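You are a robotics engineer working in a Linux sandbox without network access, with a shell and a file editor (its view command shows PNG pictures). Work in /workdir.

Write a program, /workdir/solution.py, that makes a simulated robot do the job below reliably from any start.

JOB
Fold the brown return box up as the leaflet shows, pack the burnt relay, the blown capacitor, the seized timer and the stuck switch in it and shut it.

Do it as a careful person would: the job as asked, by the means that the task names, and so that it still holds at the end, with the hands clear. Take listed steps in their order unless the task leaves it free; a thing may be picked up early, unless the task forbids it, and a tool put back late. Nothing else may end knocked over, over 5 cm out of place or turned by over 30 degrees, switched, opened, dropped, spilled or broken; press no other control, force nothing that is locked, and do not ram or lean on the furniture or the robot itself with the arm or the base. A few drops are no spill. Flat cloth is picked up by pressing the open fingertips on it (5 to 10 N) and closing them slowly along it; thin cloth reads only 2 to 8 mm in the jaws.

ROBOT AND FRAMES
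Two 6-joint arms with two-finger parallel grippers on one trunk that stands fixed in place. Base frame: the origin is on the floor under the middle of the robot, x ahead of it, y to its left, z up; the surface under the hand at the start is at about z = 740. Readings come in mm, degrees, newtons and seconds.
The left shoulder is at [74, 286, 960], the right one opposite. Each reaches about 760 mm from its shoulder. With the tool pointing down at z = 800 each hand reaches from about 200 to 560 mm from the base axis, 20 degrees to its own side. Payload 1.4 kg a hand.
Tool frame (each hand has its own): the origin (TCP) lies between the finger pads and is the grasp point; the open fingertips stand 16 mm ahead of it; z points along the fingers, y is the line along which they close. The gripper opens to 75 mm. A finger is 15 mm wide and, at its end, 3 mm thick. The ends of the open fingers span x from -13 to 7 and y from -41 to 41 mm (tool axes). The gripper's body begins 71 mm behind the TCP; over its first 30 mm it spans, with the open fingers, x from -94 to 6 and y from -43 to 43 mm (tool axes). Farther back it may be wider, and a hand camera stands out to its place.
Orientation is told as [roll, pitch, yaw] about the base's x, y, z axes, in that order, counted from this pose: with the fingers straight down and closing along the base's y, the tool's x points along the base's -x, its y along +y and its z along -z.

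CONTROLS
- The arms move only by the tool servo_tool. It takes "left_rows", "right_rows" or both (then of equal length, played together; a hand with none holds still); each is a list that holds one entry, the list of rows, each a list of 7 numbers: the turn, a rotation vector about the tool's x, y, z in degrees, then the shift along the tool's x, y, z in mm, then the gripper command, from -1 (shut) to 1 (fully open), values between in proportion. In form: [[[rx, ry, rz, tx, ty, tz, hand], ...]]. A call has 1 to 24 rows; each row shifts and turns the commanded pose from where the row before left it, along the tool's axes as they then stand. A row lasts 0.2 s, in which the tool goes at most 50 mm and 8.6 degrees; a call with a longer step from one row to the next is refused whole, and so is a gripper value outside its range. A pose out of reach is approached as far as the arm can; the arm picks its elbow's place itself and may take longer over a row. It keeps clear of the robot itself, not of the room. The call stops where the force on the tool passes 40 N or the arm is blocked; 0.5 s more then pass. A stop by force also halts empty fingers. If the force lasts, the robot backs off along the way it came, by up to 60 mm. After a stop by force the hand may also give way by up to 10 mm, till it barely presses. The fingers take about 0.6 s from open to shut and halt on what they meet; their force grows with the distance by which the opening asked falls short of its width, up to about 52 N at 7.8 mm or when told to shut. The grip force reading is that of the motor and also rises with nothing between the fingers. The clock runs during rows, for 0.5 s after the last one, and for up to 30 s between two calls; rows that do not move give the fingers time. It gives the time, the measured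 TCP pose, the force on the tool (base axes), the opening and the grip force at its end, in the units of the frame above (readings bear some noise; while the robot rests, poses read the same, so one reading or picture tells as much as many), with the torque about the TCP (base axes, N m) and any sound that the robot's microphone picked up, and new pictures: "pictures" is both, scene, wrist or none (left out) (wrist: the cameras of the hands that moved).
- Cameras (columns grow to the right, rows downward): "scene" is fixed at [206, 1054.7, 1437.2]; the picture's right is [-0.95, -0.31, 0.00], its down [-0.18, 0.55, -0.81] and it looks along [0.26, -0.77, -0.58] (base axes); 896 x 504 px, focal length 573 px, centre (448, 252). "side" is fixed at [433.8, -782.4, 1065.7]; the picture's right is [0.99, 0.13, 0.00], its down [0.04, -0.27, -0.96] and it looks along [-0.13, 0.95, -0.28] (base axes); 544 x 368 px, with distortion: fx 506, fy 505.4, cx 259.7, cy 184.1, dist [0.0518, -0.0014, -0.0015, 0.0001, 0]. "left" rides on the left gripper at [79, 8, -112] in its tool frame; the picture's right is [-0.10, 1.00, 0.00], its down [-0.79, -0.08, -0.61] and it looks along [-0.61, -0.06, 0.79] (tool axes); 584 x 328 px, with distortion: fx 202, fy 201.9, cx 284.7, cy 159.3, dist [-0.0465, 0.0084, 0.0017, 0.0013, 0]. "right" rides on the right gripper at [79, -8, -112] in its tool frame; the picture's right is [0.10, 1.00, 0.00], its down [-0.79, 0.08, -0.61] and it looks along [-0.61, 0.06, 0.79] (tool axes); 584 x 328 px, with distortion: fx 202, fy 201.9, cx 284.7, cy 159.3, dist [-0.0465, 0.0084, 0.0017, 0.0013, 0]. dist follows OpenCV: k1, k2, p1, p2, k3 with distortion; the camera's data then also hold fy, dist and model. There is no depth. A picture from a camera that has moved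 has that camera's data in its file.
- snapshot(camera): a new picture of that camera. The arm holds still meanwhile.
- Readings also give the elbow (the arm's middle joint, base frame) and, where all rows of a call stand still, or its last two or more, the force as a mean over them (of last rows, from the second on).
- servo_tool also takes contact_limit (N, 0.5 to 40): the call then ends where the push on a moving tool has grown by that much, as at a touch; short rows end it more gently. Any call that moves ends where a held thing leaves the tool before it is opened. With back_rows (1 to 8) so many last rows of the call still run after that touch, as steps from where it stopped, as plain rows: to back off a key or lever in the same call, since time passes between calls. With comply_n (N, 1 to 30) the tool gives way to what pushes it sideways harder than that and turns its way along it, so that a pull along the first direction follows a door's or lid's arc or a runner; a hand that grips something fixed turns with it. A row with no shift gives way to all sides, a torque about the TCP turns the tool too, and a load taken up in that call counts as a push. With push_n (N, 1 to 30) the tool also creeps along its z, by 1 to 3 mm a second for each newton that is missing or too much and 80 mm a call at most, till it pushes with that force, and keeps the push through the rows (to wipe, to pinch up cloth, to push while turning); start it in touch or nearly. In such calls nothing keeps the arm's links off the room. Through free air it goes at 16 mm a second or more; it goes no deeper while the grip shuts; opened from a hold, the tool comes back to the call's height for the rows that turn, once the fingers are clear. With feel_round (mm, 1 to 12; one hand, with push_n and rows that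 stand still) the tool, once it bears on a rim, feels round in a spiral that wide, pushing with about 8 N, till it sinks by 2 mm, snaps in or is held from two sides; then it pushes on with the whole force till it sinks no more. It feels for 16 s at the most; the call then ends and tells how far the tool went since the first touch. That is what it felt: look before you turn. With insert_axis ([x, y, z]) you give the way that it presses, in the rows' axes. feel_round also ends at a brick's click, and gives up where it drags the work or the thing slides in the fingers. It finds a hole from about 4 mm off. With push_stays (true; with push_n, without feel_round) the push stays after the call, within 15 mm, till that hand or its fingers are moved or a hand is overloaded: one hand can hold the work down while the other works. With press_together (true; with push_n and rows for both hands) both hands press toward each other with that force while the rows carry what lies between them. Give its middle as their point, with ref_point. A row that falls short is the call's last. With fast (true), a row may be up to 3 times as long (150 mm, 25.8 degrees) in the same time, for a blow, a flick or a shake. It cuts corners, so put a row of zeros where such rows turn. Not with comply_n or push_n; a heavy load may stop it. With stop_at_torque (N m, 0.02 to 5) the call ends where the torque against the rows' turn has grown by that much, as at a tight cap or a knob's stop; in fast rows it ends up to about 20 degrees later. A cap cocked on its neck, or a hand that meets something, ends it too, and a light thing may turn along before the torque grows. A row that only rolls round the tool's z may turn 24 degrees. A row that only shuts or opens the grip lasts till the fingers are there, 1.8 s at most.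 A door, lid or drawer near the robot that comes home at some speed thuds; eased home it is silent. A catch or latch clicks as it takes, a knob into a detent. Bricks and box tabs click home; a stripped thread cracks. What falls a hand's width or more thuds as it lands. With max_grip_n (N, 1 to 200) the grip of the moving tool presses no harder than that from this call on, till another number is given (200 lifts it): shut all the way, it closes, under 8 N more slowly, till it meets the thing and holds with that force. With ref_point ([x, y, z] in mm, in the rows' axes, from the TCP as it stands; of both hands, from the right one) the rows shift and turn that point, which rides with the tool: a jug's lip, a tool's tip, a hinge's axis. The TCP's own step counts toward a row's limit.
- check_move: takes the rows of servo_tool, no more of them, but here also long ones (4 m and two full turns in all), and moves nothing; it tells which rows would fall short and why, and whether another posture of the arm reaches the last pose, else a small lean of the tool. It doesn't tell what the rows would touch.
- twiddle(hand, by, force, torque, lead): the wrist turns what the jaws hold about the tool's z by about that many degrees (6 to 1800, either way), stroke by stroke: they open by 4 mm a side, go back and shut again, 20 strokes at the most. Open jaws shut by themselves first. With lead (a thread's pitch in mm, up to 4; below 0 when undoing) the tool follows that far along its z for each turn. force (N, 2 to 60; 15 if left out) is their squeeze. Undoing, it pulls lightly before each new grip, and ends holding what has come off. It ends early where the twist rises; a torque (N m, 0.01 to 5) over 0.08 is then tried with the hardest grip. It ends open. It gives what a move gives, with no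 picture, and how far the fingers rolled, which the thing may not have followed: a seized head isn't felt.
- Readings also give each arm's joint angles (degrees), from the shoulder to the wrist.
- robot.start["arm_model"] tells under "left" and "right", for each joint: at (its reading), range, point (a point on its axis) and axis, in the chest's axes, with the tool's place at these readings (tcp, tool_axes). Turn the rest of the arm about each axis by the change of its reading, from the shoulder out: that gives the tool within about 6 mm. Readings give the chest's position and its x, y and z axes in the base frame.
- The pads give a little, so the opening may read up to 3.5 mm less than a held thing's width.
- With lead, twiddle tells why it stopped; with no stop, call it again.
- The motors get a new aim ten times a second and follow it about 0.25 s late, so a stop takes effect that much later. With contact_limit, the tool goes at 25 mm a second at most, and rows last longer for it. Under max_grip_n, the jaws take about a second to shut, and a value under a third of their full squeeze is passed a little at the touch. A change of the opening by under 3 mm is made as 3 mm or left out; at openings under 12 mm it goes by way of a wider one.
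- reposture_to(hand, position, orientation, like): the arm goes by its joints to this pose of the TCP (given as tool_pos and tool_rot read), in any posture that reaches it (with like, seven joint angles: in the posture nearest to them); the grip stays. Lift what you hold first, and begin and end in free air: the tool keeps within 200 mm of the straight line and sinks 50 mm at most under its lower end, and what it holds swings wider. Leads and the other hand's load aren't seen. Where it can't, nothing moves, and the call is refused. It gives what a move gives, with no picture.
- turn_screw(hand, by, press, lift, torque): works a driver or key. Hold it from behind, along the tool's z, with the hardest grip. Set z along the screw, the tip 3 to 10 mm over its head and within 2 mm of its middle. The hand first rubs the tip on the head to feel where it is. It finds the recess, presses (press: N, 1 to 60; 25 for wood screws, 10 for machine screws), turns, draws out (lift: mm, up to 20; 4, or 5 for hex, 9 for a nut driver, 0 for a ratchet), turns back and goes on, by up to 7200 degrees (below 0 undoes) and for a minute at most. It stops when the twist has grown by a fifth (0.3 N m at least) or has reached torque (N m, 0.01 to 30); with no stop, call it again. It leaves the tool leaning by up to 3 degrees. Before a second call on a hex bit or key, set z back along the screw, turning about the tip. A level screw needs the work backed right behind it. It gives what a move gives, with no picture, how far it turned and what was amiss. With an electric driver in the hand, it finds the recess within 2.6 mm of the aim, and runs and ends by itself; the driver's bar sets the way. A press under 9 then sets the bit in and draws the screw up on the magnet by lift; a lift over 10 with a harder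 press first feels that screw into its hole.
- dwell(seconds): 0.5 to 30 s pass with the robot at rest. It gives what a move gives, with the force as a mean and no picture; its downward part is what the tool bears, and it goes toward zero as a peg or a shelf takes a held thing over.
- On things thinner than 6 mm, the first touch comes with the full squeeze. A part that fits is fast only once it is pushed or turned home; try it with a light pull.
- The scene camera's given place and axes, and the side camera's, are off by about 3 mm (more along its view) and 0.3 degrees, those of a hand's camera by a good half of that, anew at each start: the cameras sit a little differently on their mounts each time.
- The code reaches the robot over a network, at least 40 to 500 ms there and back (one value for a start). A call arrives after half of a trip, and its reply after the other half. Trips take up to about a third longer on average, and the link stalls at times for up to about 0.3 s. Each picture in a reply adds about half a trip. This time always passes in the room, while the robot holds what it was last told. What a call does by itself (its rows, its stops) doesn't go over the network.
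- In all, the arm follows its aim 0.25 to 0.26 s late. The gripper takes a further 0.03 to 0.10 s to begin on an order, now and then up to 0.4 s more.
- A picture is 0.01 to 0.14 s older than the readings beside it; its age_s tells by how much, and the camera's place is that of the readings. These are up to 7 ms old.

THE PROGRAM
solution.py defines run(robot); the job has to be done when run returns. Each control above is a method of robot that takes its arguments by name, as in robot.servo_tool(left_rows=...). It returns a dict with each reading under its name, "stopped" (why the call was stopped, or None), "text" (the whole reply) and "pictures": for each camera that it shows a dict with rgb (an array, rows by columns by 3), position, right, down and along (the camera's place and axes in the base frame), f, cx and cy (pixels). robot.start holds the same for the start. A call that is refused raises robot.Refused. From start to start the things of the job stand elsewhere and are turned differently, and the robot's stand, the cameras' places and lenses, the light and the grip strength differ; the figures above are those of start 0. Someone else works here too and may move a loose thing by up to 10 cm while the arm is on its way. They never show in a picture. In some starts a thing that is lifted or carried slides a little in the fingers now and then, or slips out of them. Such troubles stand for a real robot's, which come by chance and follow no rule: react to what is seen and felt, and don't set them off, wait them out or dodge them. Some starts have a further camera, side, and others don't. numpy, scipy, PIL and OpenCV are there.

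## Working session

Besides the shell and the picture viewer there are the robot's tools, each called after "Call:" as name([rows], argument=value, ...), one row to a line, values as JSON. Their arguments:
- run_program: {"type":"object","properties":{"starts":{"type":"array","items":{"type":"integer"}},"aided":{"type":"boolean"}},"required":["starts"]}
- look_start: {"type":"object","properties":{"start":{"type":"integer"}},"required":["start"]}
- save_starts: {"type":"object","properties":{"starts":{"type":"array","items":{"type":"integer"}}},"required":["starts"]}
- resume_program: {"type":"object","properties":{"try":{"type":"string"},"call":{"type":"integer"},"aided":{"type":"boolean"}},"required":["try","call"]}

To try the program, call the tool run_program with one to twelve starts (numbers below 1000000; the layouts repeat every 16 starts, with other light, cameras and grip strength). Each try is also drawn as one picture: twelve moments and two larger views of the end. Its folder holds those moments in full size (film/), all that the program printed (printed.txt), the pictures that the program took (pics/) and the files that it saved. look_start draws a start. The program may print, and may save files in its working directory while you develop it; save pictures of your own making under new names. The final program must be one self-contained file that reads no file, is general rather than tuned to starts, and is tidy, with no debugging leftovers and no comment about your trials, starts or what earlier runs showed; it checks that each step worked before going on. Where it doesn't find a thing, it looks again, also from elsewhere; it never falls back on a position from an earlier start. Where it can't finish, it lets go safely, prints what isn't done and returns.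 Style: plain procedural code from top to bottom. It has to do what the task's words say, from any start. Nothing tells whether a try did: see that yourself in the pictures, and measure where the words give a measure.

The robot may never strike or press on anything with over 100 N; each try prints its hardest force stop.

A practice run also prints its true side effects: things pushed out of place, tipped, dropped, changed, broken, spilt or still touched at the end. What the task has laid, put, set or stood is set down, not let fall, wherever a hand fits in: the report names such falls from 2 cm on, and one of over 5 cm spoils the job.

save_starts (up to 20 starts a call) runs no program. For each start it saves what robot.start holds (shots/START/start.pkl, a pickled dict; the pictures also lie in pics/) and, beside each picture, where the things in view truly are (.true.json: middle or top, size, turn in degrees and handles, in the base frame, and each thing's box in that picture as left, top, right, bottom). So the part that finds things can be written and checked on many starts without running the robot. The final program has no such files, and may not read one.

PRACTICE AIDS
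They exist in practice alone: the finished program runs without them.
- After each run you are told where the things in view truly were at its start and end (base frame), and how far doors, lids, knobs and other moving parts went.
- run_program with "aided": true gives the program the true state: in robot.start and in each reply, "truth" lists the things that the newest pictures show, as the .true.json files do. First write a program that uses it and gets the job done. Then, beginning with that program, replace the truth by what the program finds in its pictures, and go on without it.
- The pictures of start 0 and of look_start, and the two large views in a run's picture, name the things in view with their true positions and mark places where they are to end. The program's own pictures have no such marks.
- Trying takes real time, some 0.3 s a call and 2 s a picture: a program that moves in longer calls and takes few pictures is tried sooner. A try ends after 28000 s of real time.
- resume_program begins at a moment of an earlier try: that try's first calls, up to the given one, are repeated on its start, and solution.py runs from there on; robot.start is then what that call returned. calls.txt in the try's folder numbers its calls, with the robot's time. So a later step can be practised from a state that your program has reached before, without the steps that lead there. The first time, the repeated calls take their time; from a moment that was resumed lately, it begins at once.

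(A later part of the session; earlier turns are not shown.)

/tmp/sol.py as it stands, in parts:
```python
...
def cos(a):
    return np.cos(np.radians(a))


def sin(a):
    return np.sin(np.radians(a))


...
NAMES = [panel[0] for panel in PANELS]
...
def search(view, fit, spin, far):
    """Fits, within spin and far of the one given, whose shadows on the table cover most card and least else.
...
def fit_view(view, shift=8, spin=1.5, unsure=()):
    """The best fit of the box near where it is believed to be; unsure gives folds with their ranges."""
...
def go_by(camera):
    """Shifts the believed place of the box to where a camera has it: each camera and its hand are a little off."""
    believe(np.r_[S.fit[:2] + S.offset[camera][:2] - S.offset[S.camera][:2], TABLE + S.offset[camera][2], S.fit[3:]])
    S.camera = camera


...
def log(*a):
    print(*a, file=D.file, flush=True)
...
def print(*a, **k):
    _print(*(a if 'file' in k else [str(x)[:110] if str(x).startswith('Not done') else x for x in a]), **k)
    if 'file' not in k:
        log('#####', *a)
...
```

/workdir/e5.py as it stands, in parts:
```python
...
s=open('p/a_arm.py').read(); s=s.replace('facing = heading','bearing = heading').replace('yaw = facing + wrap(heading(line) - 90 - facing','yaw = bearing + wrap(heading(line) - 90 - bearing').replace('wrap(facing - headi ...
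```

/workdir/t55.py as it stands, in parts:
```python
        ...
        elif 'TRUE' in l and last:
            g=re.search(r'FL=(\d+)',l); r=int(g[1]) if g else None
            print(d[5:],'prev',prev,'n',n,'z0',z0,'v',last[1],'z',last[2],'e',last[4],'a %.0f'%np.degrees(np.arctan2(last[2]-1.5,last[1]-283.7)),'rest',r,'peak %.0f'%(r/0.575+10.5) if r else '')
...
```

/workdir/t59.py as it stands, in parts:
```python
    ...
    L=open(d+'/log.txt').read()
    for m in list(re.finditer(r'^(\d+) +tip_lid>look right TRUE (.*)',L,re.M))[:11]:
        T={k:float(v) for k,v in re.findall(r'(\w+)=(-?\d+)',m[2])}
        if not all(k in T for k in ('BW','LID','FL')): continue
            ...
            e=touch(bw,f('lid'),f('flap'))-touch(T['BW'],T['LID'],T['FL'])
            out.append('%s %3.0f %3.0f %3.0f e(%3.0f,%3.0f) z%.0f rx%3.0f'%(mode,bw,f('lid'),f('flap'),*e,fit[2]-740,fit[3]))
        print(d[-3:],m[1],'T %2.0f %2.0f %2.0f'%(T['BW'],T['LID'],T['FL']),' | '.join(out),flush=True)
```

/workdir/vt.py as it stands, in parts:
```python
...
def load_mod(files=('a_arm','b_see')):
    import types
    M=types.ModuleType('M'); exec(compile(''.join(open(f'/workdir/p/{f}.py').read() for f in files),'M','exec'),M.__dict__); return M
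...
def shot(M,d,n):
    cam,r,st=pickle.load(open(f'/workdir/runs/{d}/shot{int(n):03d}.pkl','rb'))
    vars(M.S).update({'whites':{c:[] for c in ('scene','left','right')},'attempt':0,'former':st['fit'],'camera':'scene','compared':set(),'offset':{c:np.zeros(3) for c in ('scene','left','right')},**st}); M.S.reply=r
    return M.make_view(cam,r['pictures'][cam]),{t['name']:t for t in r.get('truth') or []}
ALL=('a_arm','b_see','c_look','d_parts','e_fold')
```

```bash
cd /workdir && sed -n 325,503p p/e_fold.py
```

```text
    pin('left', *poise('left', -10, 16, K.out, (arc(K, 0, 130) + 70 * UP, R, 0), 30, 70), 20, 3 * K.out)
    look('right', 14, 1.5, [('front wall', 0, 60)] + [('wall top', 0, 70), ('inner wall', 0, 90)] * creased('wall top'))
    if fold('front wall') < (6 if S.attempt else 12):
        raise Trouble('the front wall did not bend')
    K = crease(at(0, -81.7, 1.5), -S.V)
    K.swing = swing
    poses = (-90, 22, 0, 0), (-50, 24, 1.5, 0), (-25, 29, 2, 0), (-10, 33, 3, 1)
    if fold('wall top') < 20:
        get_under('right', K, 102, 10, np.interp(fold('front wall'), [10, 20], [9, 12]))
        move('right', [pressing('right', arc(K, a, np.interp(a, [45, 70], [93, 86])), R,
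                                1.8 * ray(K, a + 90) - (a < 50) * 1.5 * ray(K, a)) for a in range(20, 71, 10)], step=14)
        poses = (-60, 40, 1.5, 0), (-36, 44, 2, 0), (-18, 42, 3, 1)
    move('right', [straddling(K, v, z, 56, 50, push, down, 2) for v, z, push, down in (*poses, (-3, 36, 4, 2))],
         step=10, max_grip_n=200)
    return K


def roll_front(K):
    """Rolls the inner wall down over the ears, between the fingers. Gives a place to hold the doubled wall at."""
    for name, angle in (('front wall', 52), ('wall top', 56), ('inner wall', 32)):
        expect(name, angle)
    for push in (4, 7, 9):
        move('right', [straddling(K, -3, 35, 46, 36, push, 3)], step=10)
        for z, gap, lean, down in ((34, 34, 32, 5), (33, 28, 22, 9), (30, 28, 0, 12), (16, 28, 0, 12), (12, 28, 0, 18)):
            if lean or tip('right')[2] > K.middle[2] + 15:
                move('right', [straddling(K, -3, z, gap, lean, push - np.interp(z, [16, 33], [2, 0]), down, 3)], step=10)
        if tip('right')[2] < K.middle[2] + 32:
            break
        move('right', [straddling(K, -20, 52, 46, 0, 0, 0), straddling(K, -20, 32, 56, 50, 0, 0),
                       straddling(K, -3, 32, 56, 50, 5, 1)], step=12)
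    else:
        raise Trouble('the inner wall would not go down')
    for gap in (22, 16, 10):
        move('right', [straddling(K, -3, 12, gap, 0, 1, 0, 2)])
    if not 6.5 < grip('right', 25) < 12:
        raise Trouble('the inner wall did not roll in')
    wall = tip('right') * [1, 1, 0] + ((K.middle[2] + S.origin[2]) / 2 + 25) * UP
    release('right', 20, wall - tip('right'))
    return wall


def seat_tabs(wall):
    """Holds the doubled wall lightly and pushes it down till both tabs have clicked."""
    R = across('right', wall, S.V)
    for u, squeeze, push in ((0, 9, 30), (0, 14, 35), (40, 12, 33), (-40, 12, 33)):
        if S.clicks < 2:
            move('right', [to(wall + u * S.U + lag('right'), R)], step=15)
            grip('right', squeeze)
            ahead = lag('right') * [1, 1, 0]
            move('right', [pressing('right', tip('right') + ahead - 0.25 * push * UP, R, -push * UP)], step=5)
            move('right', [to(tip('right') + ahead, R), to(None, gap=20)], step=15)
    release('right', 22 if S.clicks > 1 else 60, 70 * UP)
    unpin('left')
    rest('left')
    if S.clicks < 2:
        raise Trouble('the tabs did not click into their slots')
    for name in ('front wall', 'wall top', 'inner wall', 'left front ear', 'right front ear', 'left side', 'right side'):
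        expect(name, 90)


def square_top(wall):
    """Presses the top of the doubled wall square. It is narrow, and the fingertips may slide off it."""
    for aside in (2, -2, 6):
        top, R = wall + aside * S.V + 28 * UP, across('right', wall, S.U)
        move('right', [to(top + 18 * UP, R, 40)])
        settle('right', top + 12 * UP)
        ahead = lag('right') * [1, 1, 0]
        move('right', [to(top + ahead), pressing('right', top + ahead, R, -34 * UP)], step=5)
        borne = tip('right')[2] > wall[2]
        move('right', [to(top + ahead + 10 * (not borne) * UP, R), to(top + 45 * UP)], step=20)
        if borne:
            return


def fold_front():
    bring(MAIN_STATION)
    if fold('front wall') < 12:
        rock(-1)
        expect('front wall', 22)
    S.clicks = 0
    wall = roll_front(stand_front())
    seat_tabs(wall)
    square_top(wall)
    look('right', 14, 4)


# ---------------------------------------------------------------- the lid

def bend_back():
    """Bends the back wall a little, so that the lid floats over the table."""
    bring(MAIN_STATION)
    rock(1)
    expect('back wall', 16)
    expect('lid', 1)
    go('right', at(0, 20, 110), upright(S.heading), 75)
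    look('right', 14, 4, [('back wall', 0, 36)] + [(side + ' back ear', 60, 100) for side in HANDS])
    if fold('back wall') < 8:
        for side in HANDS:
            if fold(side + ' back ear') < 84:
                fold_ear(side, 1)
        raise Trouble('the back wall did not bend')


def start_on_lid(hand, u, v, out, length, pitch=0):
    """Gets under a panel of the floating lid, and holds the lid down with the other hand. Gives the panel's crease."""
    K = crease(at(u, v, 1.5), out)
    held = poise(OTHER[hand], -u / 6, 192, out, sweeping_start(hand, K, length, pitch), above=85)
    look(hand)
    K.middle = at(u, v, 1.5)
    get_under(hand, K, length, 20, 8)
    move(hand, [pressing(hand, arc(K, 0, length - 21) + lag(hand) * [1, 1, 0], finger(hand, K, 0), -7 * UP - 1.5 * out)], step=12)
    pin(OTHER[hand], *held, 22, 4 * out)
    return K


def look_from_lid(hand, name, place, out, lean):
    """Sees how a panel of the lid stands, from a place over the lid."""
    R = across(hand, S.origin, out, lean, out)
    go(hand, place, swing_to_reach(hand, out, [(place, R)]) @ R)
    look(hand, 10, 3, [(name, 0, 112), ('back wall', 0, 36)])


def fold_wing(side):
    s, name = SIGN[side], side + ' wing'
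    for _ in range(3):
        bring(WING_STATIONS[side])
        K = start_on_lid(side, 86.7 * s, 220, s * S.U, 42, 18)
        # the softer the wrist has shown itself at the table, the farther it trails its reading
        K.middle -= K.out * np.clip(3 + 0.5 * in_box(K.middle)[2], 0, 7)
        sweep(side, K, 42, fold(name), 15)
        unpin(OTHER[side])
        expect(name, 90)
        look_from_lid(OTHER[side], name, at(0, 160, 105), K.out, 12)
        if fold(name) > 85:
            return
    if fold(name) < 78:
        raise Trouble('the %s does not stand' % name)


def fold_flap():
    """Folds the flap only so far that it stays springy and will hold the lid shut."""
    beyond = 4
    for enough in (49, 45, 37):
        bring(MAIN_STATION)
        K = start_on_lid('left', 0, 283.7, S.V, 40)
        K.middle -= beyond * K.out
        sweep('left', K, 40, fold('flap'), 0)
        unpin('right')
        expect('flap', 55)
        move('right', [to(at(0, 60, 125))])
        look_from_lid('left', 'flap', at(0, 265, 125), K.out, 12)
        if fold('flap') > enough:
            return
        beyond = min(beyond + (58 - fold('flap')) / 1.15, 13)
    raise Trouble('the flap did not fold')


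def behind_lid(wall, lid, r, off):
    """The point off the lid's outer face, r from its crease, with the back wall and the lid at these angles."""
    return on_panel('lid', 0, 130.4 + r, -off, {'back wall': wall, 'lid': lid})


def raise_back():
    bring(MAIN_STATION)
    R = across('left', at(0, 200), S.V, 50)
    pin('right', *poise('right', 0, 5, S.V, (at(0, 350, 90), R, 0), 18, 75))
    look('left', unsure=[('back wall', 0, 56)])
    wall, lid = fold('back wall'), fold('lid')
    under = behind_lid(wall, lid, 125, 18)
    under[2] = max(under[2], TABLE + 3)
    move('left', [to(under + 70 * S.V), to(under)], step=20)
    move('left', [to(behind_lid(wall + (90 - wall) * k, lid, 120, 12 - 9 * k)) for k in (0.2, 0.4, 0.6, 0.8, 1)]
         + [to(behind_lid(90, *point)) for point in ((lid, 120, 25), (0, 25, 25), (0, 20, 3), (0, 20, -18))], step=20)
    move('left', [to(at(0, 150, 80)), to(at(0, 280, 90))])
    unpin('right')
    expect('back wall', 30)
    expect('lid', 3)
    look('right', 14, 4, [('back wall', 10, 70), ('lid', 0, 36)])
    if fold('back wall') < 21:
```

```bash
cd /workdir && ls runs | tail -14; grep -n "tip_lid>look\|fold_flap_in\|flap_is\|Trouble\|stand_back.*look\|curl" runs/075_start227/log.txt | cut -c1-260 | head -60
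```

```text
074_start236
074_start238
075_start225
075_start226
075_start227
075_start229
075_start231
075_start238
075_start240
075_start249
075_start250
075_start251
075_start253
075_start255
628:484     stand_back>look right TRUE WT=94 FW=90 IW=85 FL=46 RFe=90 LFe=90 LW=93 RS=90 LS=90 box(390,-166,741,82 t0)
630:485     stand_back>look left TRUE WT=94 FW=90 IW=85 FL=46 RFe=90 LFe=90 LW=93 RS=90 LS=90 box(390,-166,741,82 t0)
637:491     tip_lid>look right TRUE BW=90 LID=68 LBe=90 RBe=90 FL=46 WT=94 FW=89 LFe=90 IW=85 LW=93 box(389,-161,741,83 t0)
639:492 3229/949 shut_lid>curl_flap r10 R(-1,-126,68) e(-1,-1,2) F(2,0,0) o30 
640:493 3235/950 curl_flap>move_both r3 L(-8,49,59) e(10,0,8) F(1,3,3) o75 R(-1,-106,64) e(-3,-11,0) F(2,-2,-1) o11 FL=59 BW=90 WT=94 LID=67 FW=89 IW=85 LBe=90 RBe=90 RFe=90 LFe=90 box(389,-161,741,83 t0)
641:494 3243/952 curl_flap>move_both r4 L(-8,43,66) e(13,13,-2) F(1,4,3) o75 R(-1,-77,63) e(-5,-18,-0) F(1,-2,-0) o0 FL=102 WT=94 BW=90 LID=61 IW=85 FW=89 LBe=90 RBe=90 RFe=90 LFe=90 box(388,-166,741,84 t0)
642:495 3250/953 curl_flap>move_both r3 L(-8,42,68) e(16,26,-14) F(-1,10,4) o75 R(-1,-74,64) e(-8,-41,-1) F(-3,-12,1) o0 FL=103 WT=94 BW=88 LID=63 IW=85 FW=89 LBe=90 RBe=90 RFe=90 LFe=90 box(388,-166,741,84 t0)
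643:496 3263/955 curl_flap>move_both r7 L(-8,48,62) e(10,-3,13) F(1,-0,2) o75 R(-3,-107,64) e(-3,3,-1) F(-1,-1,-1) o0 FL=56 WT=94 BW=85 LID=70 FW=89 IW=85 LBe=89 RBe=89 RFe=90 LFe=90 box(388,-166,741,84 t0)
644:497 3267/956 shut_lid>curl_flap r2 R(-1,-143,66) e(-1,3,0) F(1,0,-0) o0 
651:504     tip_lid>look right TRUE BW=90 LID=70 LBe=90 RBe=90 FL=56 WT=94 LFe=90 FW=89 IW=85 LW=93 box(388,-164,741,84 t0)
654:506     tip_lid>look right TRUE BW=90 LID=68 LBe=90 RBe=90 FL=56 WT=94 LFe=90 FW=89 IW=85 LW=93 box(388,-164,741,84 t0)
657:508     tip_lid>look right TRUE BW=89 LBe=90 LID=66 RBe=90 WT=94 LFe=90 FW=89 FL=56 IW=85 LW=93 box(388,-164,741,84 t0)
659:509 3370/979 shut_lid>fold_flap_in r9 R(-1,-90,69) e(-0,0,2) F(0,-0,2) o60 
660:510 3376/980 fold_flap_in>move_both r3 L(-23,56,56) e(4,1,3) F(-0,0,0) o75 R(-3,-84,65) e(1,-2,4) F(-0,0,0) o60 BW=88 WT=94 FL=60 FW=89 IW=85 LBe=90 LID=68 LFe=90 RBe=90 RFe=90 box(388,-164,741,84 t0)
661:511 3382/981 fold_flap_in>move_both r3 L(-25,56,54) e(3,5,-3) F(0,1,1) o75 R(-5,-78,62) e(1,-3,5) F(0,-2,-0) o60 WT=94 FL=60 BW=87 FW=90 IW=85 LBe=89 LID=72 LFe=90 RBe=89 RFe=90 box(388,-164,741,85 t0)
662:512 3389/983 fold_flap_in>move_both r3 L(-25,56,54) e(6,16,-14) F(-1,5,2) o75 R(-4,-76,61) e(7,-10,5) F(0,-7,2) o60 WT=94 FL=62 BW=87 FW=90 IW=85 LBe=89 LID=72 LFe=90 RBe=89 RFe=90 box(388,-163,742,85 t0)
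663:513 3396/984 fold_flap_in>move_both r3 L(-26,55,55) e(13,33,-33) F(-0,11,4) o75 R(-2,-74,61) e(17,-20,4) F(-0,-11,3) o60 WT=94 FL=67 BW=88 FW=90 IW=85 LBe=90 LID=70 LFe=90 RBe=90 RFe=90 box(390,-162,742,86 t0)
664:514     flap_is_folded>flap_is_folded right TRUE WT=94 FL=67 BW=88 FW=90 IW=85 LBe=90 LID=70 LFe=90 RBe=90 RFe=90 box(390,-162,742,86 t0)
680:##### Trouble when trying to shut the lid: the lid does not stay shut.
690:535     stand_back>look right TRUE WT=94 FW=89 IW=85 RFe=90 LFe=90 RS=90 LS=90 RBe=87 RW=88 LBe=87 box(390,-160,741,86 t0)
692:536     stand_back>look left TRUE WT=94 FW=89 IW=85 RFe=90 LFe=90 RS=90 LS=90 RBe=87 RW=88 LBe=87 box(390,-160,741,86 t0)
699:542     tip_lid>look right TRUE BW=88 LID=80 LBe=89 RBe=90 FL=38 WT=94 FW=89 LFe=90 IW=85 LW=92 box(390,-153,741,86 t0)
702:544     tip_lid>look right TRUE BW=86 LBe=89 LID=76 RBe=89 FL=38 WT=94 LFe=90 FW=89 IW=85 LW=92 box(390,-153,741,87 t0)
705:546     tip_lid>look right TRUE BW=85 LBe=89 LID=71 RBe=89 WT=94 LFe=90 FW=89 FL=38 IW=85 LW=92 box(390,-153,741,87 t0)
707:547 3714/1076 shut_lid>curl_flap r10 R(-3,-129,73) e(-3,-1,2) F(1,0,0) o37 
708:548 3721/1077 curl_flap>move_both r3 L(-24,62,52) e(0,3,1) F(-1,1,2) o75 R(-3,-104,67) e(-4,-8,1) F(-3,-1,0) o17 BW=84 FL=57 WT=94 LBe=89 FW=89 LID=69 IW=85 RBe=89 RFe=90 LFe=90 box(390,-153,741,87 t0)
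709:549 3729/1078 curl_flap>move_both r4 L(-24,57,59) e(5,12,-6) F(1,3,2) o75 R(-1,-74,64) e(-5,-15,-1) F(-1,-3,-0) o0 BW=83 WT=94 FL=93 IW=85 FW=89 LBe=89 LID=63 RBe=89 RFe=90 LFe=90 box(390,-158,741,88 t0)
710:550 3736/1079 curl_flap>move_both r3 L(-25,54,62) e(9,18,-13) F(-0,6,1) o75 R(-0,-61,65) e(-6,-29,1) F(-1,-8,3) o0 BW=82 FL=110 WT=94 IW=85 LID=62 LBe=89 FW=89 RBe=89 RFe=90 LFe=90 box(391,-161,741,88 t0)
711:551 3745/1082 curl_flap>move_both r7 L(-22,57,59) e(2,-2,10) F(-1,-0,0) o75 R(-1,-110,67) e(-1,1,-1) F(-1,1,1) o0 BW=82 WT=94 FL=57 LBe=89 FW=89 LID=62 IW=85 RBe=89 RFe=90 LFe=90 box(391,-161,741,88 t0)
712:552 3749/1082 shut_lid>curl_flap r2 R(-1,-148,71) e(-1,-1,-0) F(0,0,-1) o0 
719:559     tip_lid>look right TRUE BW=85 LBe=89 LID=73 RBe=89 WT=94 FL=55 LFe=90 FW=89 IW=85 LW=91 box(389,-157,741,89 t0)
722:561     tip_lid>look right TRUE BW=84 LBe=89 LID=68 RBe=89 WT=94 LFe=90 FW=89 IW=85 FL=55 LW=91 box(389,-157,741,89 t0)
724:562 3838/1103 shut_lid>fold_flap_in r9 R(0,-89,80) e(-1,-2,2) F(-0,-0,0) o60 
725:563 3843/1104 fold_flap_in>move_both r3 L(-38,66,48) e(-0,4,-2) F(-1,-0,0) o75 R(-3,-84,74) e(0,-3,5) F(0,-1,1) o60 BW=84 WT=94 FL=61 LBe=89 FW=89 IW=85 LID=68 LFe=90 RBe=89 RFe=90 box(389,-157,741,89 t0)
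726:564 3850/1105 fold_flap_in>move_both r3 L(-40,65,47) e(-1,6,-5) F(-1,1,2) o75 R(-4,-80,68) e(2,-5,7) F(2,-2,-0) o60 BW=85 WT=94 FL=64 LBe=89 FW=89 IW=85 LFe=90 LID=71 RBe=89 RFe=90 box(389,-155,741,89 t0)
727:565 3857/1106 fold_flap_in>move_both r3 L(-41,64,48) e(2,13,-13) F(-0,4,1) o75 R(0,-77,66) e(11,-12,9) F(0,-6,3) o60 BW=85 WT=94 FL=68 LBe=89 FW=90 IW=86 LFe=90 LID=71 RBe=89 RFe=90 box(392,-153,742,91 t0)
728:566 3865/1108 fold_flap_in>move_both r3 L(-41,63,49) e(9,24,-27) F(1,8,1) o75 R(2,-76,66) e(21,-21,8) F(0,-8,4) o60 BW=85 WT=94 FL=68 LBe=89 FW=90 IW=86 LFe=90 LID=71 RBe=89 RFe=90 box(393,-153,742,92 t0)
729:567     flap_is_folded>flap_is_folded right TRUE BW=85 WT=94 FL=68 LBe=89 FW=90 IW=86 LFe=90 LID=71 RBe=89 RFe=90 box(393,-153,742,92 t0)
744:##### Trouble when trying to shut the lid: the lid does not stay shut.
754:587     stand_back>look right TRUE WT=94 FW=89 IW=86 RFe=90 LFe=90 RS=90 LS=90 RBe=87 RW=88 LBe=87 box(397,-152,741,96 t0)
756:588     stand_back>look left TRUE WT=94 FW=89 IW=86 RFe=90 LFe=90 RS=90 LS=90 RBe=87 RW=88 LBe=87 box(397,-152,741,96 t0)
763:594     tip_lid>look right TRUE BW=86 LID=80 LBe=89 RBe=89 FL=34 WT=94 LFe=90 FW=89 IW=86 LW=91 box(397,-147,741,96 t0)
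766:596     tip_lid>look right TRUE BW=85 LBe=89 LID=74 RBe=89 WT=94 FL=34 LFe=90 FW=89 IW=86 LW=91 box(397,-147,741,96 t0)
769:598     tip_lid>look right TRUE BW=84 LBe=89 LID=69 RBe=89 WT=94 LFe=90 FW=89 FL=34 IW=86 LW=91 box(397,-147,741,96 t0)
771:599 4197/1203 shut_lid>curl_flap r10 R(-4,-130,81) e(-4,-2,1) F(-4,0,-0) o30 
772:600 4202/1204 curl_flap>move_both r3 L(-25,65,52) e(2,4,0) F(-2,2,4) o75 R(-1,-103,75) e(-2,-8,2) F(2,-1,-0) o12 BW=84 FL=41 WT=94 LBe=89 LID=69 FW=89 RBe=89 IW=86 RFe=90 LFe=90 box(397,-147,741,96 t0)
773:601 4210/1206 curl_flap>move_both r4 L(-27,58,60) e(3,11,-10) F(-0,4,2) o75 R(-2,-77,69) e(-3,-19,1) F(-1,-3,0) o0 BW=83 FL=84 WT=94 LID=63 IW=86 LBe=89 FW=89 RBe=89 RFe=90 LFe=90 box(398,-151,741,96 t0)
774:602 4216/1207 curl_flap>move_both r3 L(-27,55,65) e(6,18,-18) F(-1,5,-1) o75 R(-1,-58,70) e(-3,-26,3) F(0,-6,3) o0 FL=111 BW=81 WT=94 LID=61 LBe=89 IW=86 FW=89 RBe=89 RFe=90 LFe=90 box(399,-155,741,97 t0)
775:603 4225/1209 curl_flap>move_both r7 L(-24,59,61) e(2,-4,11) F(-1,0,2) o75 R(-1,-111,74) e(-1,0,-1) F(2,0,0) o0 BW=82 WT=94 FL=58 LID=61 LBe=89 FW=89 IW=86 RBe=89 RFe=90 LFe=90 box(399,-155,741,97 t0)
776:604 4228/1210 shut_lid>curl_flap r2 R(-3,-146,78) e(-3,2,-3) F(1,1,-0) o0 
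783:611     tip_lid>look right TRUE BW=84 LBe=89 LID=70 RBe=89 WT=94 LFe=90 FW=89 FL=57 IW=86 LW=90 box(398,-150,741,98 t0)
785:612 4296/1226 shut_lid>fold_flap_in r9 R(-2,-87,68) e(-2,-3,-0) F(-0,-1,-0) o60 
786:613 4302/1228 fold_flap_in>move_both r3 L(-36,61,51) e(1,3,-2) F(1,1,0) o75 R(-3,-85,64) e(0,-4,3) F(0,-1,1) o60 BW=85 WT=94 FL=60 FW=89 IW=86 LBe=89 LFe=90 LID=74 RBe=89 RFe=90 box(398,-149,741,98 t0)
787:614 4308/1229 fold_flap_in>move_both r3 L(-39,61,50) e(-1,6,-7) F(-0,1,0) o75 R(-4,-80,62) e(1,-6,5) F(0,-1,1) o60 WT=94 BW=85 FL=62 FW=89 IW=86 LBe=89 LFe=90 LID=74 RBe=89 RFe=90 box(397,-145,741,98 t0)
788:615 4315/1230 fold_flap_in>move_both r3 L(-40,60,51) e(0,16,-19) F(-1,4,2) o75 R(-3,-76,62) e(6,-13,6) F(1,-6,2) o60 WT=94 BW=85 FL=66 FW=90 IW=86 LBe=89 LFe=90 LID=74 RBe=89 RFe=90 box(397,-144,741,98 t0)
789:616 4322/1231 fold_flap_in>move_both r3 L(-41,59,52) e(5,31,-40) F(-1,10,2) o75 R(-3,-74,62) e(14,-24,4) F(2,-9,2) o60 WT=94 BW=85 FL=68 FW=90 IW=86 LBe=89 LFe=90 LID=74 RBe=89 RFe=90 box(398,-144,741,98 t0)
790:617     flap_is_folded>flap_is_folded right TRUE WT=94 BW=85 FL=68 FW=90 IW=86 LBe=89 LFe=90 LID=74 RBe=89 RFe=90 box(398,-144,741,98 t0)
```

```bash
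cd /workdir && cat p/z_debug.py | sed -n 1,139p; cat x_cap.py; cat build.py
```

```text
# ================================================================ DEVELOPMENT ONLY
import sys, time, pickle, base64, zlib, traceback
np.set_printoptions(precision=1, suppress=True, linewidth=250)
D = SimpleNamespace(t0=time.time(), file=open('log.txt', 'a'), T={}, looks=0, step='', n=0)
SHORT = {'right front ear': 'RFe', 'left front ear': 'LFe', 'right back ear': 'RBe', 'left back ear': 'LBe', 'right side': 'RS',
         'left side': 'LS', 'front wall': 'FW', 'wall top': 'WT', 'inner wall': 'IW', 'back wall': 'BW', 'lid': 'LID',
         'left lid wing': 'LW', 'right lid wing': 'RW', 'lid flap': 'FL', 'left wing': 'LW', 'right wing': 'RW', 'flap': 'FL'}
def log(*a):
    print(*a, file=D.file, flush=True)
def truth_line(r):
    T = {t['name'].replace('brown return box ', ''): t for t in r.get('truth') or []}
    D.T.update(T)
    s = ' '.join('%s=%.0f' % (SHORT[k], t['now']) for k, t in T.items() if k in SHORT and abs(t['now']) > 1.5)
    b = T.get('brown return box')
    return s + (' box(%.0f,%.0f,%.0f,%.0f t%s)' % (*b['centre'], b['yaw'] + 90, b['tilt']) if b else '')
def iv(v):
    return '(' + ','.join('%.0f' % x for x in v) + ')'
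class Pictures(dict):
    def __missing__(s, k):
        return None
_make_view = make_view
def make_view(camera, picture):
    return picture and _make_view(camera, picture)
class Proxy:
    def __init__(s, robot):
        s.r, s.start, s.Refused = robot, robot.start, robot.Refused
    def __getattr__(s, name):
        def call(**a):
            names = [f.name for f in traceback.extract_stack()[:-1]]
            names = [n for n in names[names.index('run_debug') + 1:] if n not in ('play', 'move', 'carry_out', 'look_debug', 'run_plain', '<listcomp>')]
            if name == 'servo_tool' and any(n in names[-1:] for n in PICS):
                a['pictures'] = 'wrist'
            r = getattr(s.r, name)(**a)
            D.n += 1
            old, S.reply = S.reply, r
            if name == 'servo_tool':
                kept = dict(S.command)
                for h in HANDS:
                    for row in a.get(h + '_rows', [[]])[0]:
                        p, R = S.command[h]
                        S.command[h] = p + R @ row[3:6], R @ Rotation.from_rotvec(np.radians(row[:3])).as_matrix()
                M = np.array([S.U, S.V, UP])
                hands = [h for h in HANDS if h + '_rows' in a]
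                hands += [OTHER[hands[0]]] * (names[-2:] == ['start_on_lid', 'pin'])
                extra = [l[:230] for l in r['text'].split('\n') if not l.startswith(('left_', 'right_', 'time_s', 'chest', 'left joints', 'right joints', 'stops so far', 'picture'))]
                log(D.n, '%.0f/%.0f' % (time.time() - D.t0, r['time_s']), '>'.join(names[-2:]), 'r%d' % len(a[hands[0] + '_rows'][0]),
                    *['%s%s e%s F%s o%.0f' % (h[0].upper(), iv(in_box(tip(h))), iv(-M @ lag(h)), iv(M @ force(h)), opening(h)) for h in hands],
                    truth_line(r) if 'pictures' in a else '', *(['\n      !!', extra] if extra else []))
                S.command = kept
            elif name == 'snapshot':
                log(D.n, '   ', '>'.join(names[-3:-1]), a['camera'], 'TRUE', truth_line(r))
                D.shot = r
                pickle.dump((a['camera'], {**old, **r}, state()), open('shot%03d.pkl' % D.n, 'wb'))
            S.reply = old
            return r
        return call
def state():
    return pickle.loads(pickle.dumps({k: v for k, v in vars(S).items() if k not in ('robot', 'reply', 'room_at', 'first_views')}))
def fit_line():
    return ' '.join('%s=%.0f' % (SHORT[n], fold(n)) for n in NAMES[1:] if abs(fold(n)) > 1.5) + ' box(%.0f,%.0f,%.0f,%.0f) err%s off%s' % (*S.origin, S.heading, iv(S.fit[3:6]), iv(S.offset[S.camera]))
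_look, _locate, _carry_out, _parts_near, _spot_parts, _plan_push = look, locate, carry_out, parts_near, spot_parts, plan_push
def look_debug(camera, shift=8, spin=1.5, unsure=()):
    t = time.process_time()
    try:
        view = _look(camera, shift, spin, unsure)
        _, n, good = support(view, S.fit)
        log('        FIT', fit_line(), 'good %.2f of %d' % (good, n), [shift, spin, list(unsure)] if unsure else '', 'cpu %.1f' % (time.process_time() - t))
        return view
    except Trouble:
        log('        FIT failed', fit_line(), [shift, spin, list(unsure)])
        raise
look = look_debug
def locate(view, *a):
    found = _locate(view, *a)
    log('        LOCATE', view.camera, found, fit_line())
    return found
def true_parts():
    return ' '.join('%s%s' % (k.split()[1][:3], iv([*t['centre'], t['yaw'], t['tilt']])) for k, t in D.T.items() if k in PARTS)
def parts_near(*a):
    parts = _parts_near(*a)
    log('        PARTS', *['%s%s' % (p.name.split()[1][:3], iv([*p.place[:2], p.yaw])) for p in parts], '| TRUE', true_parts())
    return parts
_lid_is_shut = lid_is_shut
def lid_is_shut():
    done = _lid_is_shut()
    cam, r, _ = pickle.load(open('shot%03d.pkl' % D.n, 'rb'))
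    log('        FIT SHUT', done, fit_line(), 'good %.2f of %d' % support(make_view(cam, r['pictures'][cam]), S.fit)[:0:-1])
    return done
_flap_is_folded = flap_is_folded
def flap_is_folded():
    done = _flap_is_folded()
    log('        FIT FLAP', done)
    return done
def spot_parts(*a):
    spots = _spot_parts(*a)
    log('        SPOTS', *[iv(p[:2]) for p in spots], '| TRUE', true_parts())
    return spots
def plan_push(*a):
    t = time.process_time()
    push = _plan_push(*a)
    log('        PUSH', push, '->', pushed(box_pose(), push), 'cpu %.1f' % (time.process_time() - t))
    return push
def carry_out(what, *a):
    k = [s[0] for s in ALL_STEPS].index(what)
    n = D.n
    log('=====', k, what, 'after call', n)
    pickle.dump(state(), open('state%02d.pkl' % k, 'wb'))
    t = S.reply['time_s']
    done = _carry_out(what, *a)
    D.step += '%d:%s/%.0fs%s ' % (k, n, S.reply['time_s'] - t, '' if done else ' FAILED')
    return done
_print = print
def print(*a, **k):
    _print(*(a if 'file' in k else [str(x)[:110] if str(x).startswith('Not done') else x for x in a]), **k)
    if 'file' not in k:
        log('#####', *a)
ALL_STEPS = list(STEPS)
run_plain, _begin = run, begin
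def begin(robot):
    _begin(robot)
    truth_line(robot.start)
    D.n = D.spec[2]
    if D.spec[3]:
        vars(S).update(pickle.loads(zlib.decompress(base64.b64decode(D.spec[3]))))
        S.board = vars(S).get('board', np.array([[475, 285, 740.0]]))
        S.changed, S.former, S.margin = [], S.fit.copy(), 10
def run_debug(robot):
    D.spec = min(SPECS, key=lambda spec: abs(spec[0] - robot.start['time_s']))
    STEPS[:] = ALL_STEPS[D.spec[1]:LAST + 1]
    if D.spec[3]:
        robot.start['pictures'] = Pictures()
    try:
        run_plain(Proxy(robot))
    except Exception:
        print(traceback.format_exc()[-900:])
    print(D.step, 'real %.0f' % (time.time() - D.t0))
run = run_debug

_play_cap = play
def play(*a, **k):
    if S.reply['time_s'] > 1400:
        raise RuntimeError('capped')
    return _play_cap(*a, **k)
"""build.py final | [TRY:STEP[:CALL[:STATE]] ...] [last=N] [pics=a,b] [tries=N] [extra=f] [out=f]"""
import sys, base64, zlib, re, glob
src=''.join(open(f'/workdir/p/{f}.py').read() for f in ('a_arm','b_see','c_look','d_parts','e_fold'))
args=[a for a in sys.argv[1:] if '=' not in a]; opts=dict(a.split('=') for a in sys.argv[1:] if '=' in a)
if args[:1]!=['final']:
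    specs=[(0,0,0,'')]
    for a in args:
        d,first,*rest=a.split(':'); first=int(first); d=sorted(glob.glob(f'/workdir/runs/{d}*'))[0]
        k=int(rest[1]) if len(rest)>1 else first
        call=int(rest[0]) if rest and rest[0] else int(re.search(r'===== %d .* after call (\d+)'%k,open(d+'/log.txt').read())[1])
        t=float(re.search(r'^%d (\S+) s'%call,open(d+'/calls.txt').read(),re.M)[1])
        specs.append((t,first,call,base64.b64encode(zlib.compress(open(f'{d}/state{k:02d}.pkl','rb').read())).decode()))
        print('resume',d.split('/')[-1],'call',call,'t',t)
    src+=open('/workdir/p/z_debug.py').read()+f"LAST, PICS, SPECS = {opts.get('last',99)}, {opts['pics'].split(',') if 'pics' in opts else []}, {specs!r}\n"
    src+=f"ATTEMPTS = {opts.get('tries',2)}\n"
    if 'extra' in opts: src+=open(opts['extra']).read()
open(opts.get('out','/workdir/solution.py'),'w').write(src); compile(src,'solution.py','exec'); print(len(src.split('\n')),'lines')
```

```bash
cd /workdir && cat > t60.py <<'EOF'
import re,glob,sys,numpy as np
from vt import *
M=load_mod(ALL); S=M.S
def touch(bw,lid,fl,r=28):
    a=bw; v=81.5+48.9*M.cos(a); z=48.9*M.sin(a); a+=lid; v+=153.3*M.cos(a); z+=153.3*M.sin(a); a+=fl
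    return np.array([v+r*M.cos(a), z+r*M.sin(a)])
part=int(sys.argv[1])
for d in sorted(glob.glob('runs/07[2345]*'))[part::2]:
    try: L=open(d+'/log.txt').read().split('\n')
    except Exception: continue
    last=None
    for i,l in enumerate(L):
        m=re.match(r'(\d+) +tip_lid>look right TRUE (.*)',l)
        if m: last=(m,L[i+1])
        if 'shut_lid>fold_flap_in' in l and last:
            m,fl=last
            T={k:float(v) for k,v in re.findall(r'(\w+)=(-?\d+)',m[2])}
            seq=[re.search(r'FL=(\d+)',x) for x in L[i+1:i+8] if 'fold_flap_in>move_both' in x][:4]
            seq=[int(s[1]) for s in seq if s]
            if not all(k in T for k in ('BW','LID','FL')): continue
            try: view,_=shot(M,d.split("/")[-1],int(m[1]))
            except Exception as e: continue
            M.go_by('right')
            fit=M.fit_view(view,8,1.5,[('lid',38,84),('flap',0,76)])
            f=lambda n: fit[M.FOLDS+M.NAMES.index(n)]
            out=[]
            for bw in (90,f('back wall')):
                e=touch(bw,f('lid'),f('flap'))-touch(T['BW'],T['LID'],T['FL'])
                out.append('%3.0f %3.0f %3.0f e(%3.0f,%3.0f)'%(bw,f('lid'),f('flap'),*e))
            print(d[5:8],d[-3:],m[1],'T %2.0f %2.0f %2.0f'%(T['BW'],T['LID'],T['FL']),' | '.join(out),'z%.0f'%(fit[2]-740),seq,flush=True)
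EOF
(timeout 200 python3 t60.py 0 > /tmp/t60a.txt 2>&1 &) ; timeout 200 python3 t60.py 1 > /tmp/t60b.txt 2>&1; sleep 3; cat /tmp/t60a.txt /tmp/t60b.txt | sort
```

```text
075 226 462 T 90 61 55  90  65  52 e( -4, -9) |  87  65  52 e(  1, -1) z4 [73, 87, 94, 93]
075 226 489 T 90 58 60  90  62  57 e( -5, -9) |  87  62  57 e(  2, -0) z4 [74, 86, 90, 90]
075 227 508 T 89 66 56  90  66  58 e( -1, -4) |  88  66  58 e(  2,  2) z5 [60, 60, 62, 67]
075 227 561 T 84 68 55  90  62  56 e( -5, -1) |  88  62  56 e( -0,  6) z3 [61, 64, 68, 68]
075 227 611 T 84 70 57  90  65  65 e( -4, -6) |  88  65  65 e( -1, -1) z4 [60, 62, 66, 68]
075 229 566 T 90 60 58  90  62  63 e( -1, -8) |  89  62  63 e(  0, -6) z-5 [64, 73, 90, 96]
075 231 678 T 84 69 55  90  65  57 e( -7, -6) |  87  65  57 e( -2,  1) z5 [61, 75, 81, 82]
075 231 692 T 85 72 54  90  67  62 e( -2, -2) |  87  67  62 e(  2,  5) z4 [62, 73, 85, 88]
075 238 443 T 90 65 51  90  67  54 e( -1, -6) |  88  67  54 e(  2, -1) z-2 [58, 73, 88, 91]
075 240 428 T 91 64 64  90  66  65 e(  0, -3) |  88  66  65 e(  3,  2) z5 [83, 94, 100, 100]
075 250 445 T 90 68 50  90  68  51 e(  0,  0) |  91  68  51 e( -1, -1) z0 [53, 65, 85, 95]
075 250 463 T 84 69 52  90  64  58 e( -4, -5) |  87  64  58 e(  1,  3) z3 [66, 80, 95, 99]
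075 251 450 T 90 63 51  90  65  54 e( -1, -7) |  88  65  54 e(  2, -2) z-1 [59, 73, 89, 91]
075 251 477 T 90 62 60  90  65  62 e( -2,-10) |  88  65  62 e(  1, -5) z-0 [68, 79, 92, 93]
075 253 475 T 85 68 53  90  68  56 e( -8,-14) |  86  68  56 e( -0, -2) z-1 [54, 54, 54, 54]
075 255 472 T 90 66 53  90  67  54 e( -1, -4) |  88  67  54 e(  2,  1) z0 [69, 80, 94, 98]
075 255 499 T 90 63 58  90  66  58 e( -3, -8) |  88  66  58 e(  1, -2) z1 [69, 83, 94, 97]
```

```bash
cd /workdir && cat mp.py | head -30; ls runs/075_start227/pics | grep -E "^(50[6-9]|51[0-9])" ; sed -n '655,682p' runs/075_start227/log.txt | cut -c1-250; sed -n '780,812p' runs/075_start227/log.txt | cut -c1-250
```

```text
import sys,glob,cv2,numpy as np
d=sorted(glob.glob('/workdir/runs/%s*/'%(sys.argv[1] if sys.argv[1]!='-' else '[0-9]')))[-1]
ims=[]
for n in sys.argv[2:]:
    f=sorted(glob.glob(d+'pics/*%s*.png'%n))[0]; im=cv2.resize(cv2.imread(f),(584,328)); cv2.putText(im,f.split('/')[-1],(4,320),0,0.5,(255,255,255),1,cv2.LINE_AA); ims.append(im)
while len(ims)%2: ims.append(ims[0]*0)
cv2.imwrite('/workdir/v/mp.png',np.vstack([np.hstack(ims[i:i+2]) for i in range(0,len(ims),2)]))
507_right.json
507_right.png
509_right.json
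509_right.png
511_right.json
511_right.png
513_right.json
513_right.png
518_right.json
518_right.png
        FIT FW=90 WT=90 IW=90 BW=90 LID=70 FL=56 LS=90 LFe=90 LBe=81 LW=92 RS=90 RFe=90 RBe=84 RW=94 box(393,-166,742,84) err(5,3,-1) off(6,1,-1) good 0.77 of 39 [8, 1.5, [('lid', 38, 84), ('flap', 0, 76)]] cpu 2.2
507 3352/974 tip_lid>move_both r3 L(-22,58,59) e(4,-1,6) F(2,-1,-0) o75 R(-31,-139,72) e(-1,1,2) F(-0,1,1) o75 BW=89 LBe=90 LID=66 RBe=90 WT=94 LFe=90 FW=89 FL=56 IW=85 LW=93 box(388,-164,741,84 t0)
508     tip_lid>look right TRUE BW=89 LBe=90 LID=66 RBe=90 WT=94 LFe=90 FW=89 FL=56 IW=85 LW=93 box(388,-164,741,84 t0)
        FIT FW=90 WT=90 IW=90 BW=90 LID=66 FL=58 LS=90 LFe=90 LBe=81 LW=92 RS=90 RFe=90 RBe=84 RW=94 box(394,-165,745,84) err(4,3,-1) off(6,1,-1) good 0.79 of 43 [8, 1.5, [('lid', 38, 84), ('flap', 0, 76)]] cpu 2.4
509 3370/979 shut_lid>fold_flap_in r9 R(-1,-90,69) e(-0,0,2) F(0,-0,2) o60 
510 3376/980 fold_flap_in>move_both r3 L(-23,56,56) e(4,1,3) F(-0,0,0) o75 R(-3,-84,65) e(1,-2,4) F(-0,0,0) o60 BW=88 WT=94 FL=60 FW=89 IW=85 LBe=90 LID=68 LFe=90 RBe=90 RFe=90 box(388,-164,741,84 t0)
511 3382/981 fold_flap_in>move_both r3 L(-25,56,54) e(3,5,-3) F(0,1,1) o75 R(-5,-78,62) e(1,-3,5) F(0,-2,-0) o60 WT=94 FL=60 BW=87 FW=90 IW=85 LBe=89 LID=72 LFe=90 RBe=89 RFe=90 box(388,-164,741,85 t0)
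512 3389/983 fold_flap_in>move_both r3 L(-25,56,54) e(6,16,-14) F(-1,5,2) o75 R(-4,-76,61) e(7,-10,5) F(0,-7,2) o60 WT=94 FL=62 BW=87 FW=90 IW=85 LBe=89 LID=72 LFe=90 RBe=89 RFe=90 box(388,-163,742,85 t0)
513 3396/984 fold_flap_in>move_both r3 L(-26,55,55) e(13,33,-33) F(-0,11,4) o75 R(-2,-74,61) e(17,-20,4) F(-0,-11,3) o60 WT=94 FL=67 BW=88 FW=90 IW=85 LBe=90 LID=70 LFe=90 RBe=90 RFe=90 box(390,-162,742,86 t0)
514     flap_is_folded>flap_is_folded right TRUE WT=94 FL=67 BW=88 FW=90 IW=85 LBe=90 LID=70 LFe=90 RBe=90 RFe=90 box(390,-162,742,86 t0)
        FIT FLAP True
515 3404/985 tuck_flap>move_both r3 L(-25,54,53) e(11,35,-32) F(-1,9,3) o75 R(-3,-72,57) e(16,-15,1) F(1,-6,2) o48 FL=71 WT=94 BW=86 FW=90 IW=85 LBe=89 LID=78 LFe=90 RBe=89 RFe=90 box(390,-161,742,86 t0)
516 3411/986 tuck_flap>move_both r3 L(-25,51,51) e(10,38,-35) F(-2,9,3) o75 R(-4,-72,53) e(17,-18,-0) F(0,-9,-1) o36 FL=69 WT=94 BW=86 FW=90 IW=85 LBe=89 LID=82 LFe=90 RBe=89 RFe=90 box(390,-160,742,86 t0)
517 3417/988 tuck_flap>move_both r3 L(-24,52,49) e(10,46,-37) F(-1,10,4) o75 R(-2,-74,44) e(21,-24,-7) F(2,-10,-1) o28 FL=53 WT=94 BW=87 FW=89 IW=85 LBe=89 LID=86 LFe=90 RBe=89 RFe=90 box(392,-156,742,87 t1)
518 3427/989 tuck_flap>move_both r4 L(-23,51,47) e(9,8,5) F(-0,3,3) o75 R(-2,-79,40) e(4,-8,-4) F(1,-2,-2) o27 FL=48 WT=94 BW=88 FW=89 IW=85 LID=86 LBe=90 LFe=90 RBe=90 RFe=90 box(392,-156,741,87 t0)
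519 3438/991 tuck_flap>move_both r8 L(-23,46,46) e(15,-7,21) F(-2,2,4) o75 R(-6,-112,104) e(-5,-0,-2) F(-0,0,-1) o27 BW=90 LID=86 LBe=90 FL=33 RBe=90 WT=94 LW=92 LS=90 FW=90 IW=85 box(391,-160,741,86 t0)
520 3445/994 press_rim>go r9 R(-3,-65,98) e(-3,0,1) F(0,0,0) o24 
521 3453/996 shut_lid>press_rim r9 R(1,-64,51) e(2,5,17) F(-1,1,8) o24 
522 3462/998 press_rim>move_both r7 L(-25,91,109) e(-1,1,-8) F(1,-1,0) o75 R(1,-64,51) e(3,5,17) F(-1,0,7) o24 WT=94 FL=14 IW=85 FW=90 LID=88 RFe=90 LFe=90 BW=90 LBe=90 RW=88 box(391,-160,741,86 t0)
523 3472/1001 shut_lid>press_rim r9 R(-2,-94,109) e(-2,1,-3) F(-0,-1,-1) o24 
524 3491/1006 rest>go r24 L(-202,557,193) e(1,-0,7) F(2,1,1) o75 
525 3495/1007 rest>go r1 L(-242,564,193) e(-0,0,8) F(2,1,1) o45 
526 3502/1010 lid_is_shut>go r9 R(21,-210,88) e(-2,-1,-0) F(-1,1,0) o75 
527     lid_is_shut>lid_is_shut right TRUE WT=94 FW=89 IW=85 RFe=90 LFe=90 RS=90 LS=90 FL=38 RW=88 RBe=87 box(390,-160,741,86 t0)
        FIT SHUT False FW=90 WT=90 IW=90 BW=56 LID=41 FL=39 LS=90 LFe=90 LBe=81 LW=92 RS=90 RFe=90 RBe=84 RW=94 box(405,-152,742,87) err(3,4,-0) off(6,1,-1) good 0.96 of 75
##### Trouble when trying to shut the lid: the lid does not stay shut.
528 3521/1018 rest>go r11 R(-179,-277,187) e(-2,-1,-1) F(0,1,-0) o57 
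529 3526/1020 find_again>go r8 R(-103,-103,208) e(-3,-0,0) F(-1,-0,-1) o75 
608 4262/1218 press_back>move_both r4 L(-29,45,53) e(5,13,-14) F(0,3,-0) o75 R(-1,-86,27) e(1,-16,-7) F(-1,-2,-2) o0 FW=90 WT=94 IW=86 BW=90 FL=57 LID=73 LBe=90 LFe=90 RFe=90 RBe=90 box(398,-151,742,98 t0)
609 4270/1220 press_back>move_both r6 L(-29,49,49) e(5,-2,4) F(0,-1,1) o75 R(-0,-135,50) e(-1,-1,3) F(-2,1,1) o0 BW=86 LBe=89 LID=81 FL=57 WT=94 FW=89 IW=86 RBe=89 LFe=90 RFe=90 box(398,-150,741,98 t0)
610 4276/1221 tip_lid>move_both r3 L(-33,61,50) e(1,1,2) F(-0,-0,2) o75 R(-31,-142,70) e(-1,-2,0) F(1,-0,0) o75 BW=84 LBe=89 LID=70 RBe=89 WT=94 LFe=90 FW=89 FL=57 IW=86 LW=90 box(398,-150,741,98 t0)
611     tip_lid>look right TRUE BW=84 LBe=89 LID=70 RBe=89 WT=94 LFe=90 FW=89 FL=57 IW=86 LW=90 box(398,-150,741,98 t0)
        FIT FW=90 WT=90 IW=90 BW=90 LID=65 FL=65 LS=90 LFe=90 LBe=81 LW=92 RS=90 RFe=90 RBe=84 RW=94 box(411,-145,744,93) err(2,2,0) off(9,6,-1) good 0.83 of 43 [8, 1.5, [('lid', 38, 84), ('flap', 0, 76)]] cpu 2.8
612 4296/1226 shut_lid>fold_flap_in r9 R(-2,-87,68) e(-2,-3,-0) F(-0,-1,-0) o60 
613 4302/1228 fold_flap_in>move_both r3 L(-36,61,51) e(1,3,-2) F(1,1,0) o75 R(-3,-85,64) e(0,-4,3) F(0,-1,1) o60 BW=85 WT=94 FL=60 FW=89 IW=86 LBe=89 LFe=90 LID=74 RBe=89 RFe=90 box(398,-149,741,98 t0)
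614 4308/1229 fold_flap_in>move_both r3 L(-39,61,50) e(-1,6,-7) F(-0,1,0) o75 R(-4,-80,62) e(1,-6,5) F(0,-1,1) o60 WT=94 BW=85 FL=62 FW=89 IW=86 LBe=89 LFe=90 LID=74 RBe=89 RFe=90 box(397,-145,741,98 t0)
615 4315/1230 fold_flap_in>move_both r3 L(-40,60,51) e(0,16,-19) F(-1,4,2) o75 R(-3,-76,62) e(6,-13,6) F(1,-6,2) o60 WT=94 BW=85 FL=66 FW=90 IW=86 LBe=89 LFe=90 LID=74 RBe=89 RFe=90 box(397,-144,741,98 t0)
616 4322/1231 fold_flap_in>move_both r3 L(-41,59,52) e(5,31,-40) F(-1,10,2) o75 R(-3,-74,62) e(14,-24,4) F(2,-9,2) o60 WT=94 BW=85 FL=68 FW=90 IW=86 LBe=89 LFe=90 LID=74 RBe=89 RFe=90 box(398,-144,741,98 t0)
617     flap_is_folded>flap_is_folded right TRUE WT=94 BW=85 FL=68 FW=90 IW=86 LBe=89 LFe=90 LID=74 RBe=89 RFe=90 box(398,-144,741,98 t0)
        FIT FLAP True
618 4330/1233 tuck_flap>move_both r3 L(-41,56,51) e(2,33,-39) F(-1,9,-2) o75 R(-4,-73,54) e(14,-21,-2) F(3,-9,-1) o45 WT=94 FL=88 BW=86 FW=90 IW=86 LBe=89 LFe=90 LID=79 RFe=90 RBe=89 box(397,-143,742,99 t0)
619 4338/1234 tuck_flap>move_both r3 L(-41,54,51) e(2,37,-41) F(-3,15,6) o75 R(-4,-73,56) e(17,-23,3) F(1,-11,2) o36 WT=94 FL=88 BW=86 FW=90 IW=86 LBe=89 LID=79 LFe=90 RFe=90 RBe=89 box(397,-143,741,99 t0)
620 4346/1235 tuck_flap>move_both r3 L(-41,50,50) e(1,40,-43) F(0,7,2) o75 R(-6,-70,42) e(18,-27,-9) F(1,-9,0) o24 WT=94 FL=106 FW=90 BW=86 IW=86 LBe=89 LID=84 LFe=90 RFe=90 RBe=89 box(397,-142,741,99 t0)
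621 4355/1237 tuck_flap>move_both r5 L(-40,49,48) e(2,3,4) F(-2,4,3) o75 R(-7,-77,35) e(4,-11,-5) F(0,-2,1) o24 WT=93 FL=94 FW=89 IW=86 BW=87 LBe=89 LID=86 LFe=90 RFe=90 RBe=89 box(396,-143,741,99 t0)
622 4365/1239 tuck_flap>move_both r8 L(-40,49,39) e(8,-8,13) F(-1,1,2) o75 R(-11,-109,98) e(-4,-1,-3) F(-0,1,-1) o24 BW=88 LBe=89 LID=95 WT=93 RBe=89 LW=90 FW=89 LS=90 IW=86 FL=85 box(396,-143,741,99 t0)
623 4372/1241 press_rim>go r8 R(-4,-66,99) e(-4,-1,2) F(1,-0,0) o24 
624 4380/1244 shut_lid>press_rim r9 R(0,-65,47) e(1,1,16) F(-0,0,7) o24 
625 4388/1246 press_rim>move_both r7 L(-42,96,102) e(-2,4,-8) F(1,-2,-1) o75 R(0,-65,47) e(1,1,17) F(1,1,7) o24 WT=93 IW=86 FW=89 FL=85 RFe=90 LID=95 LFe=90 BW=88 LBe=89 RW=88 box(396,-143,741,99 t0)
626 4394/1248 shut_lid>press_rim r9 R(-5,-96,109) e(-5,-1,-3) F(1,1,-2) o24 
627 4404/1254 rest>go r24 L(-162,581,195) e(-1,3,9) F(1,-1,-0) o45 
628 4408/1257 lid_is_shut>go r9 R(-15,-213,91) e(-2,-3,3) F(-1,-0,0) o75 
629     lid_is_shut>lid_is_shut right TRUE WT=93 FW=89 LFe=90 IW=86 FL=85 RFe=90 LID=95 LS=90 LW=90 RS=90 box(396,-143,741,99 t0)
        FIT SHUT True FW=90 WT=90 IW=90 BW=94 LID=86 FL=90 LS=90 LFe=90 LBe=81 LW=92 RS=90 RFe=90 RBe=84 RW=94 box(416,-120,740,91) err(0,-1,-0) off(9,6,-1) good 0.90 of 45
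630 4430/1266 rest>go r11 R(-208,-297,190) e(-0,-2,0) F(2,0,1) o57 
##### The box is folded, packed and shut.
##### 0:0/0s 1:0/158s 2:75/21s 3:86/19s 4:97/100s 5:154/51s 6:183/35s 7:198/33s 8:213/33s 9:228/33s 10:243/99s 11:294/14s 12:303/53s 13:333/50s 14:359/49s 15:384/22s 16:394/158s 17:482/330s  real 4430
```

```bash
cd /workdir && ls runs/075_start227/pics | wc -l; ls runs/075_start227/pics | tail -30; cat sh6.py; python3 sh6.py 075_start227:508 075_start227:514 075_start227:617 075_start255:499 075_start255:505 075_start240:434 2>&1 | tail -3
```

```text
608
672_right.json
672_right.png
673_right.json
673_right.png
674_left.json
674_left.png
674_right.json
674_right.png
675_left.json
675_left.png
675_right.json
675_right.png
676_left.json
676_left.png
676_right.json
676_right.png
677_left.json
677_left.png
677_right.json
677_right.png
678_left.json
678_left.png
678_right.json
678_right.png
681_left.json
681_left.png
681_right.json
681_right.png
685_right.json
685_right.png
import sys,pickle,cv2,numpy as np
ims=[]
for a in sys.argv[1:]:
    t,n=a.split(':'); import glob; d=glob.glob('runs/%s*'%t)[0]
    cam,r,_=pickle.load(open('%s/shot%03d.pkl'%(d,int(n)),'rb')); im=r['pictures'][cam]['rgb'][...,::-1].copy()
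    im=cv2.resize(im,(876,492),interpolation=cv2.INTER_CUBIC); cv2.putText(im,a,(4,480),0,0.6,(255,255,255),1,cv2.LINE_AA); ims.append(im)
while len(ims)%2: ims.append(ims[0]*0)
cv2.imwrite('v/sh.png',np.vstack([np.hstack(ims[i:i+2]) for i in range(0,len(ims),2)]))
```

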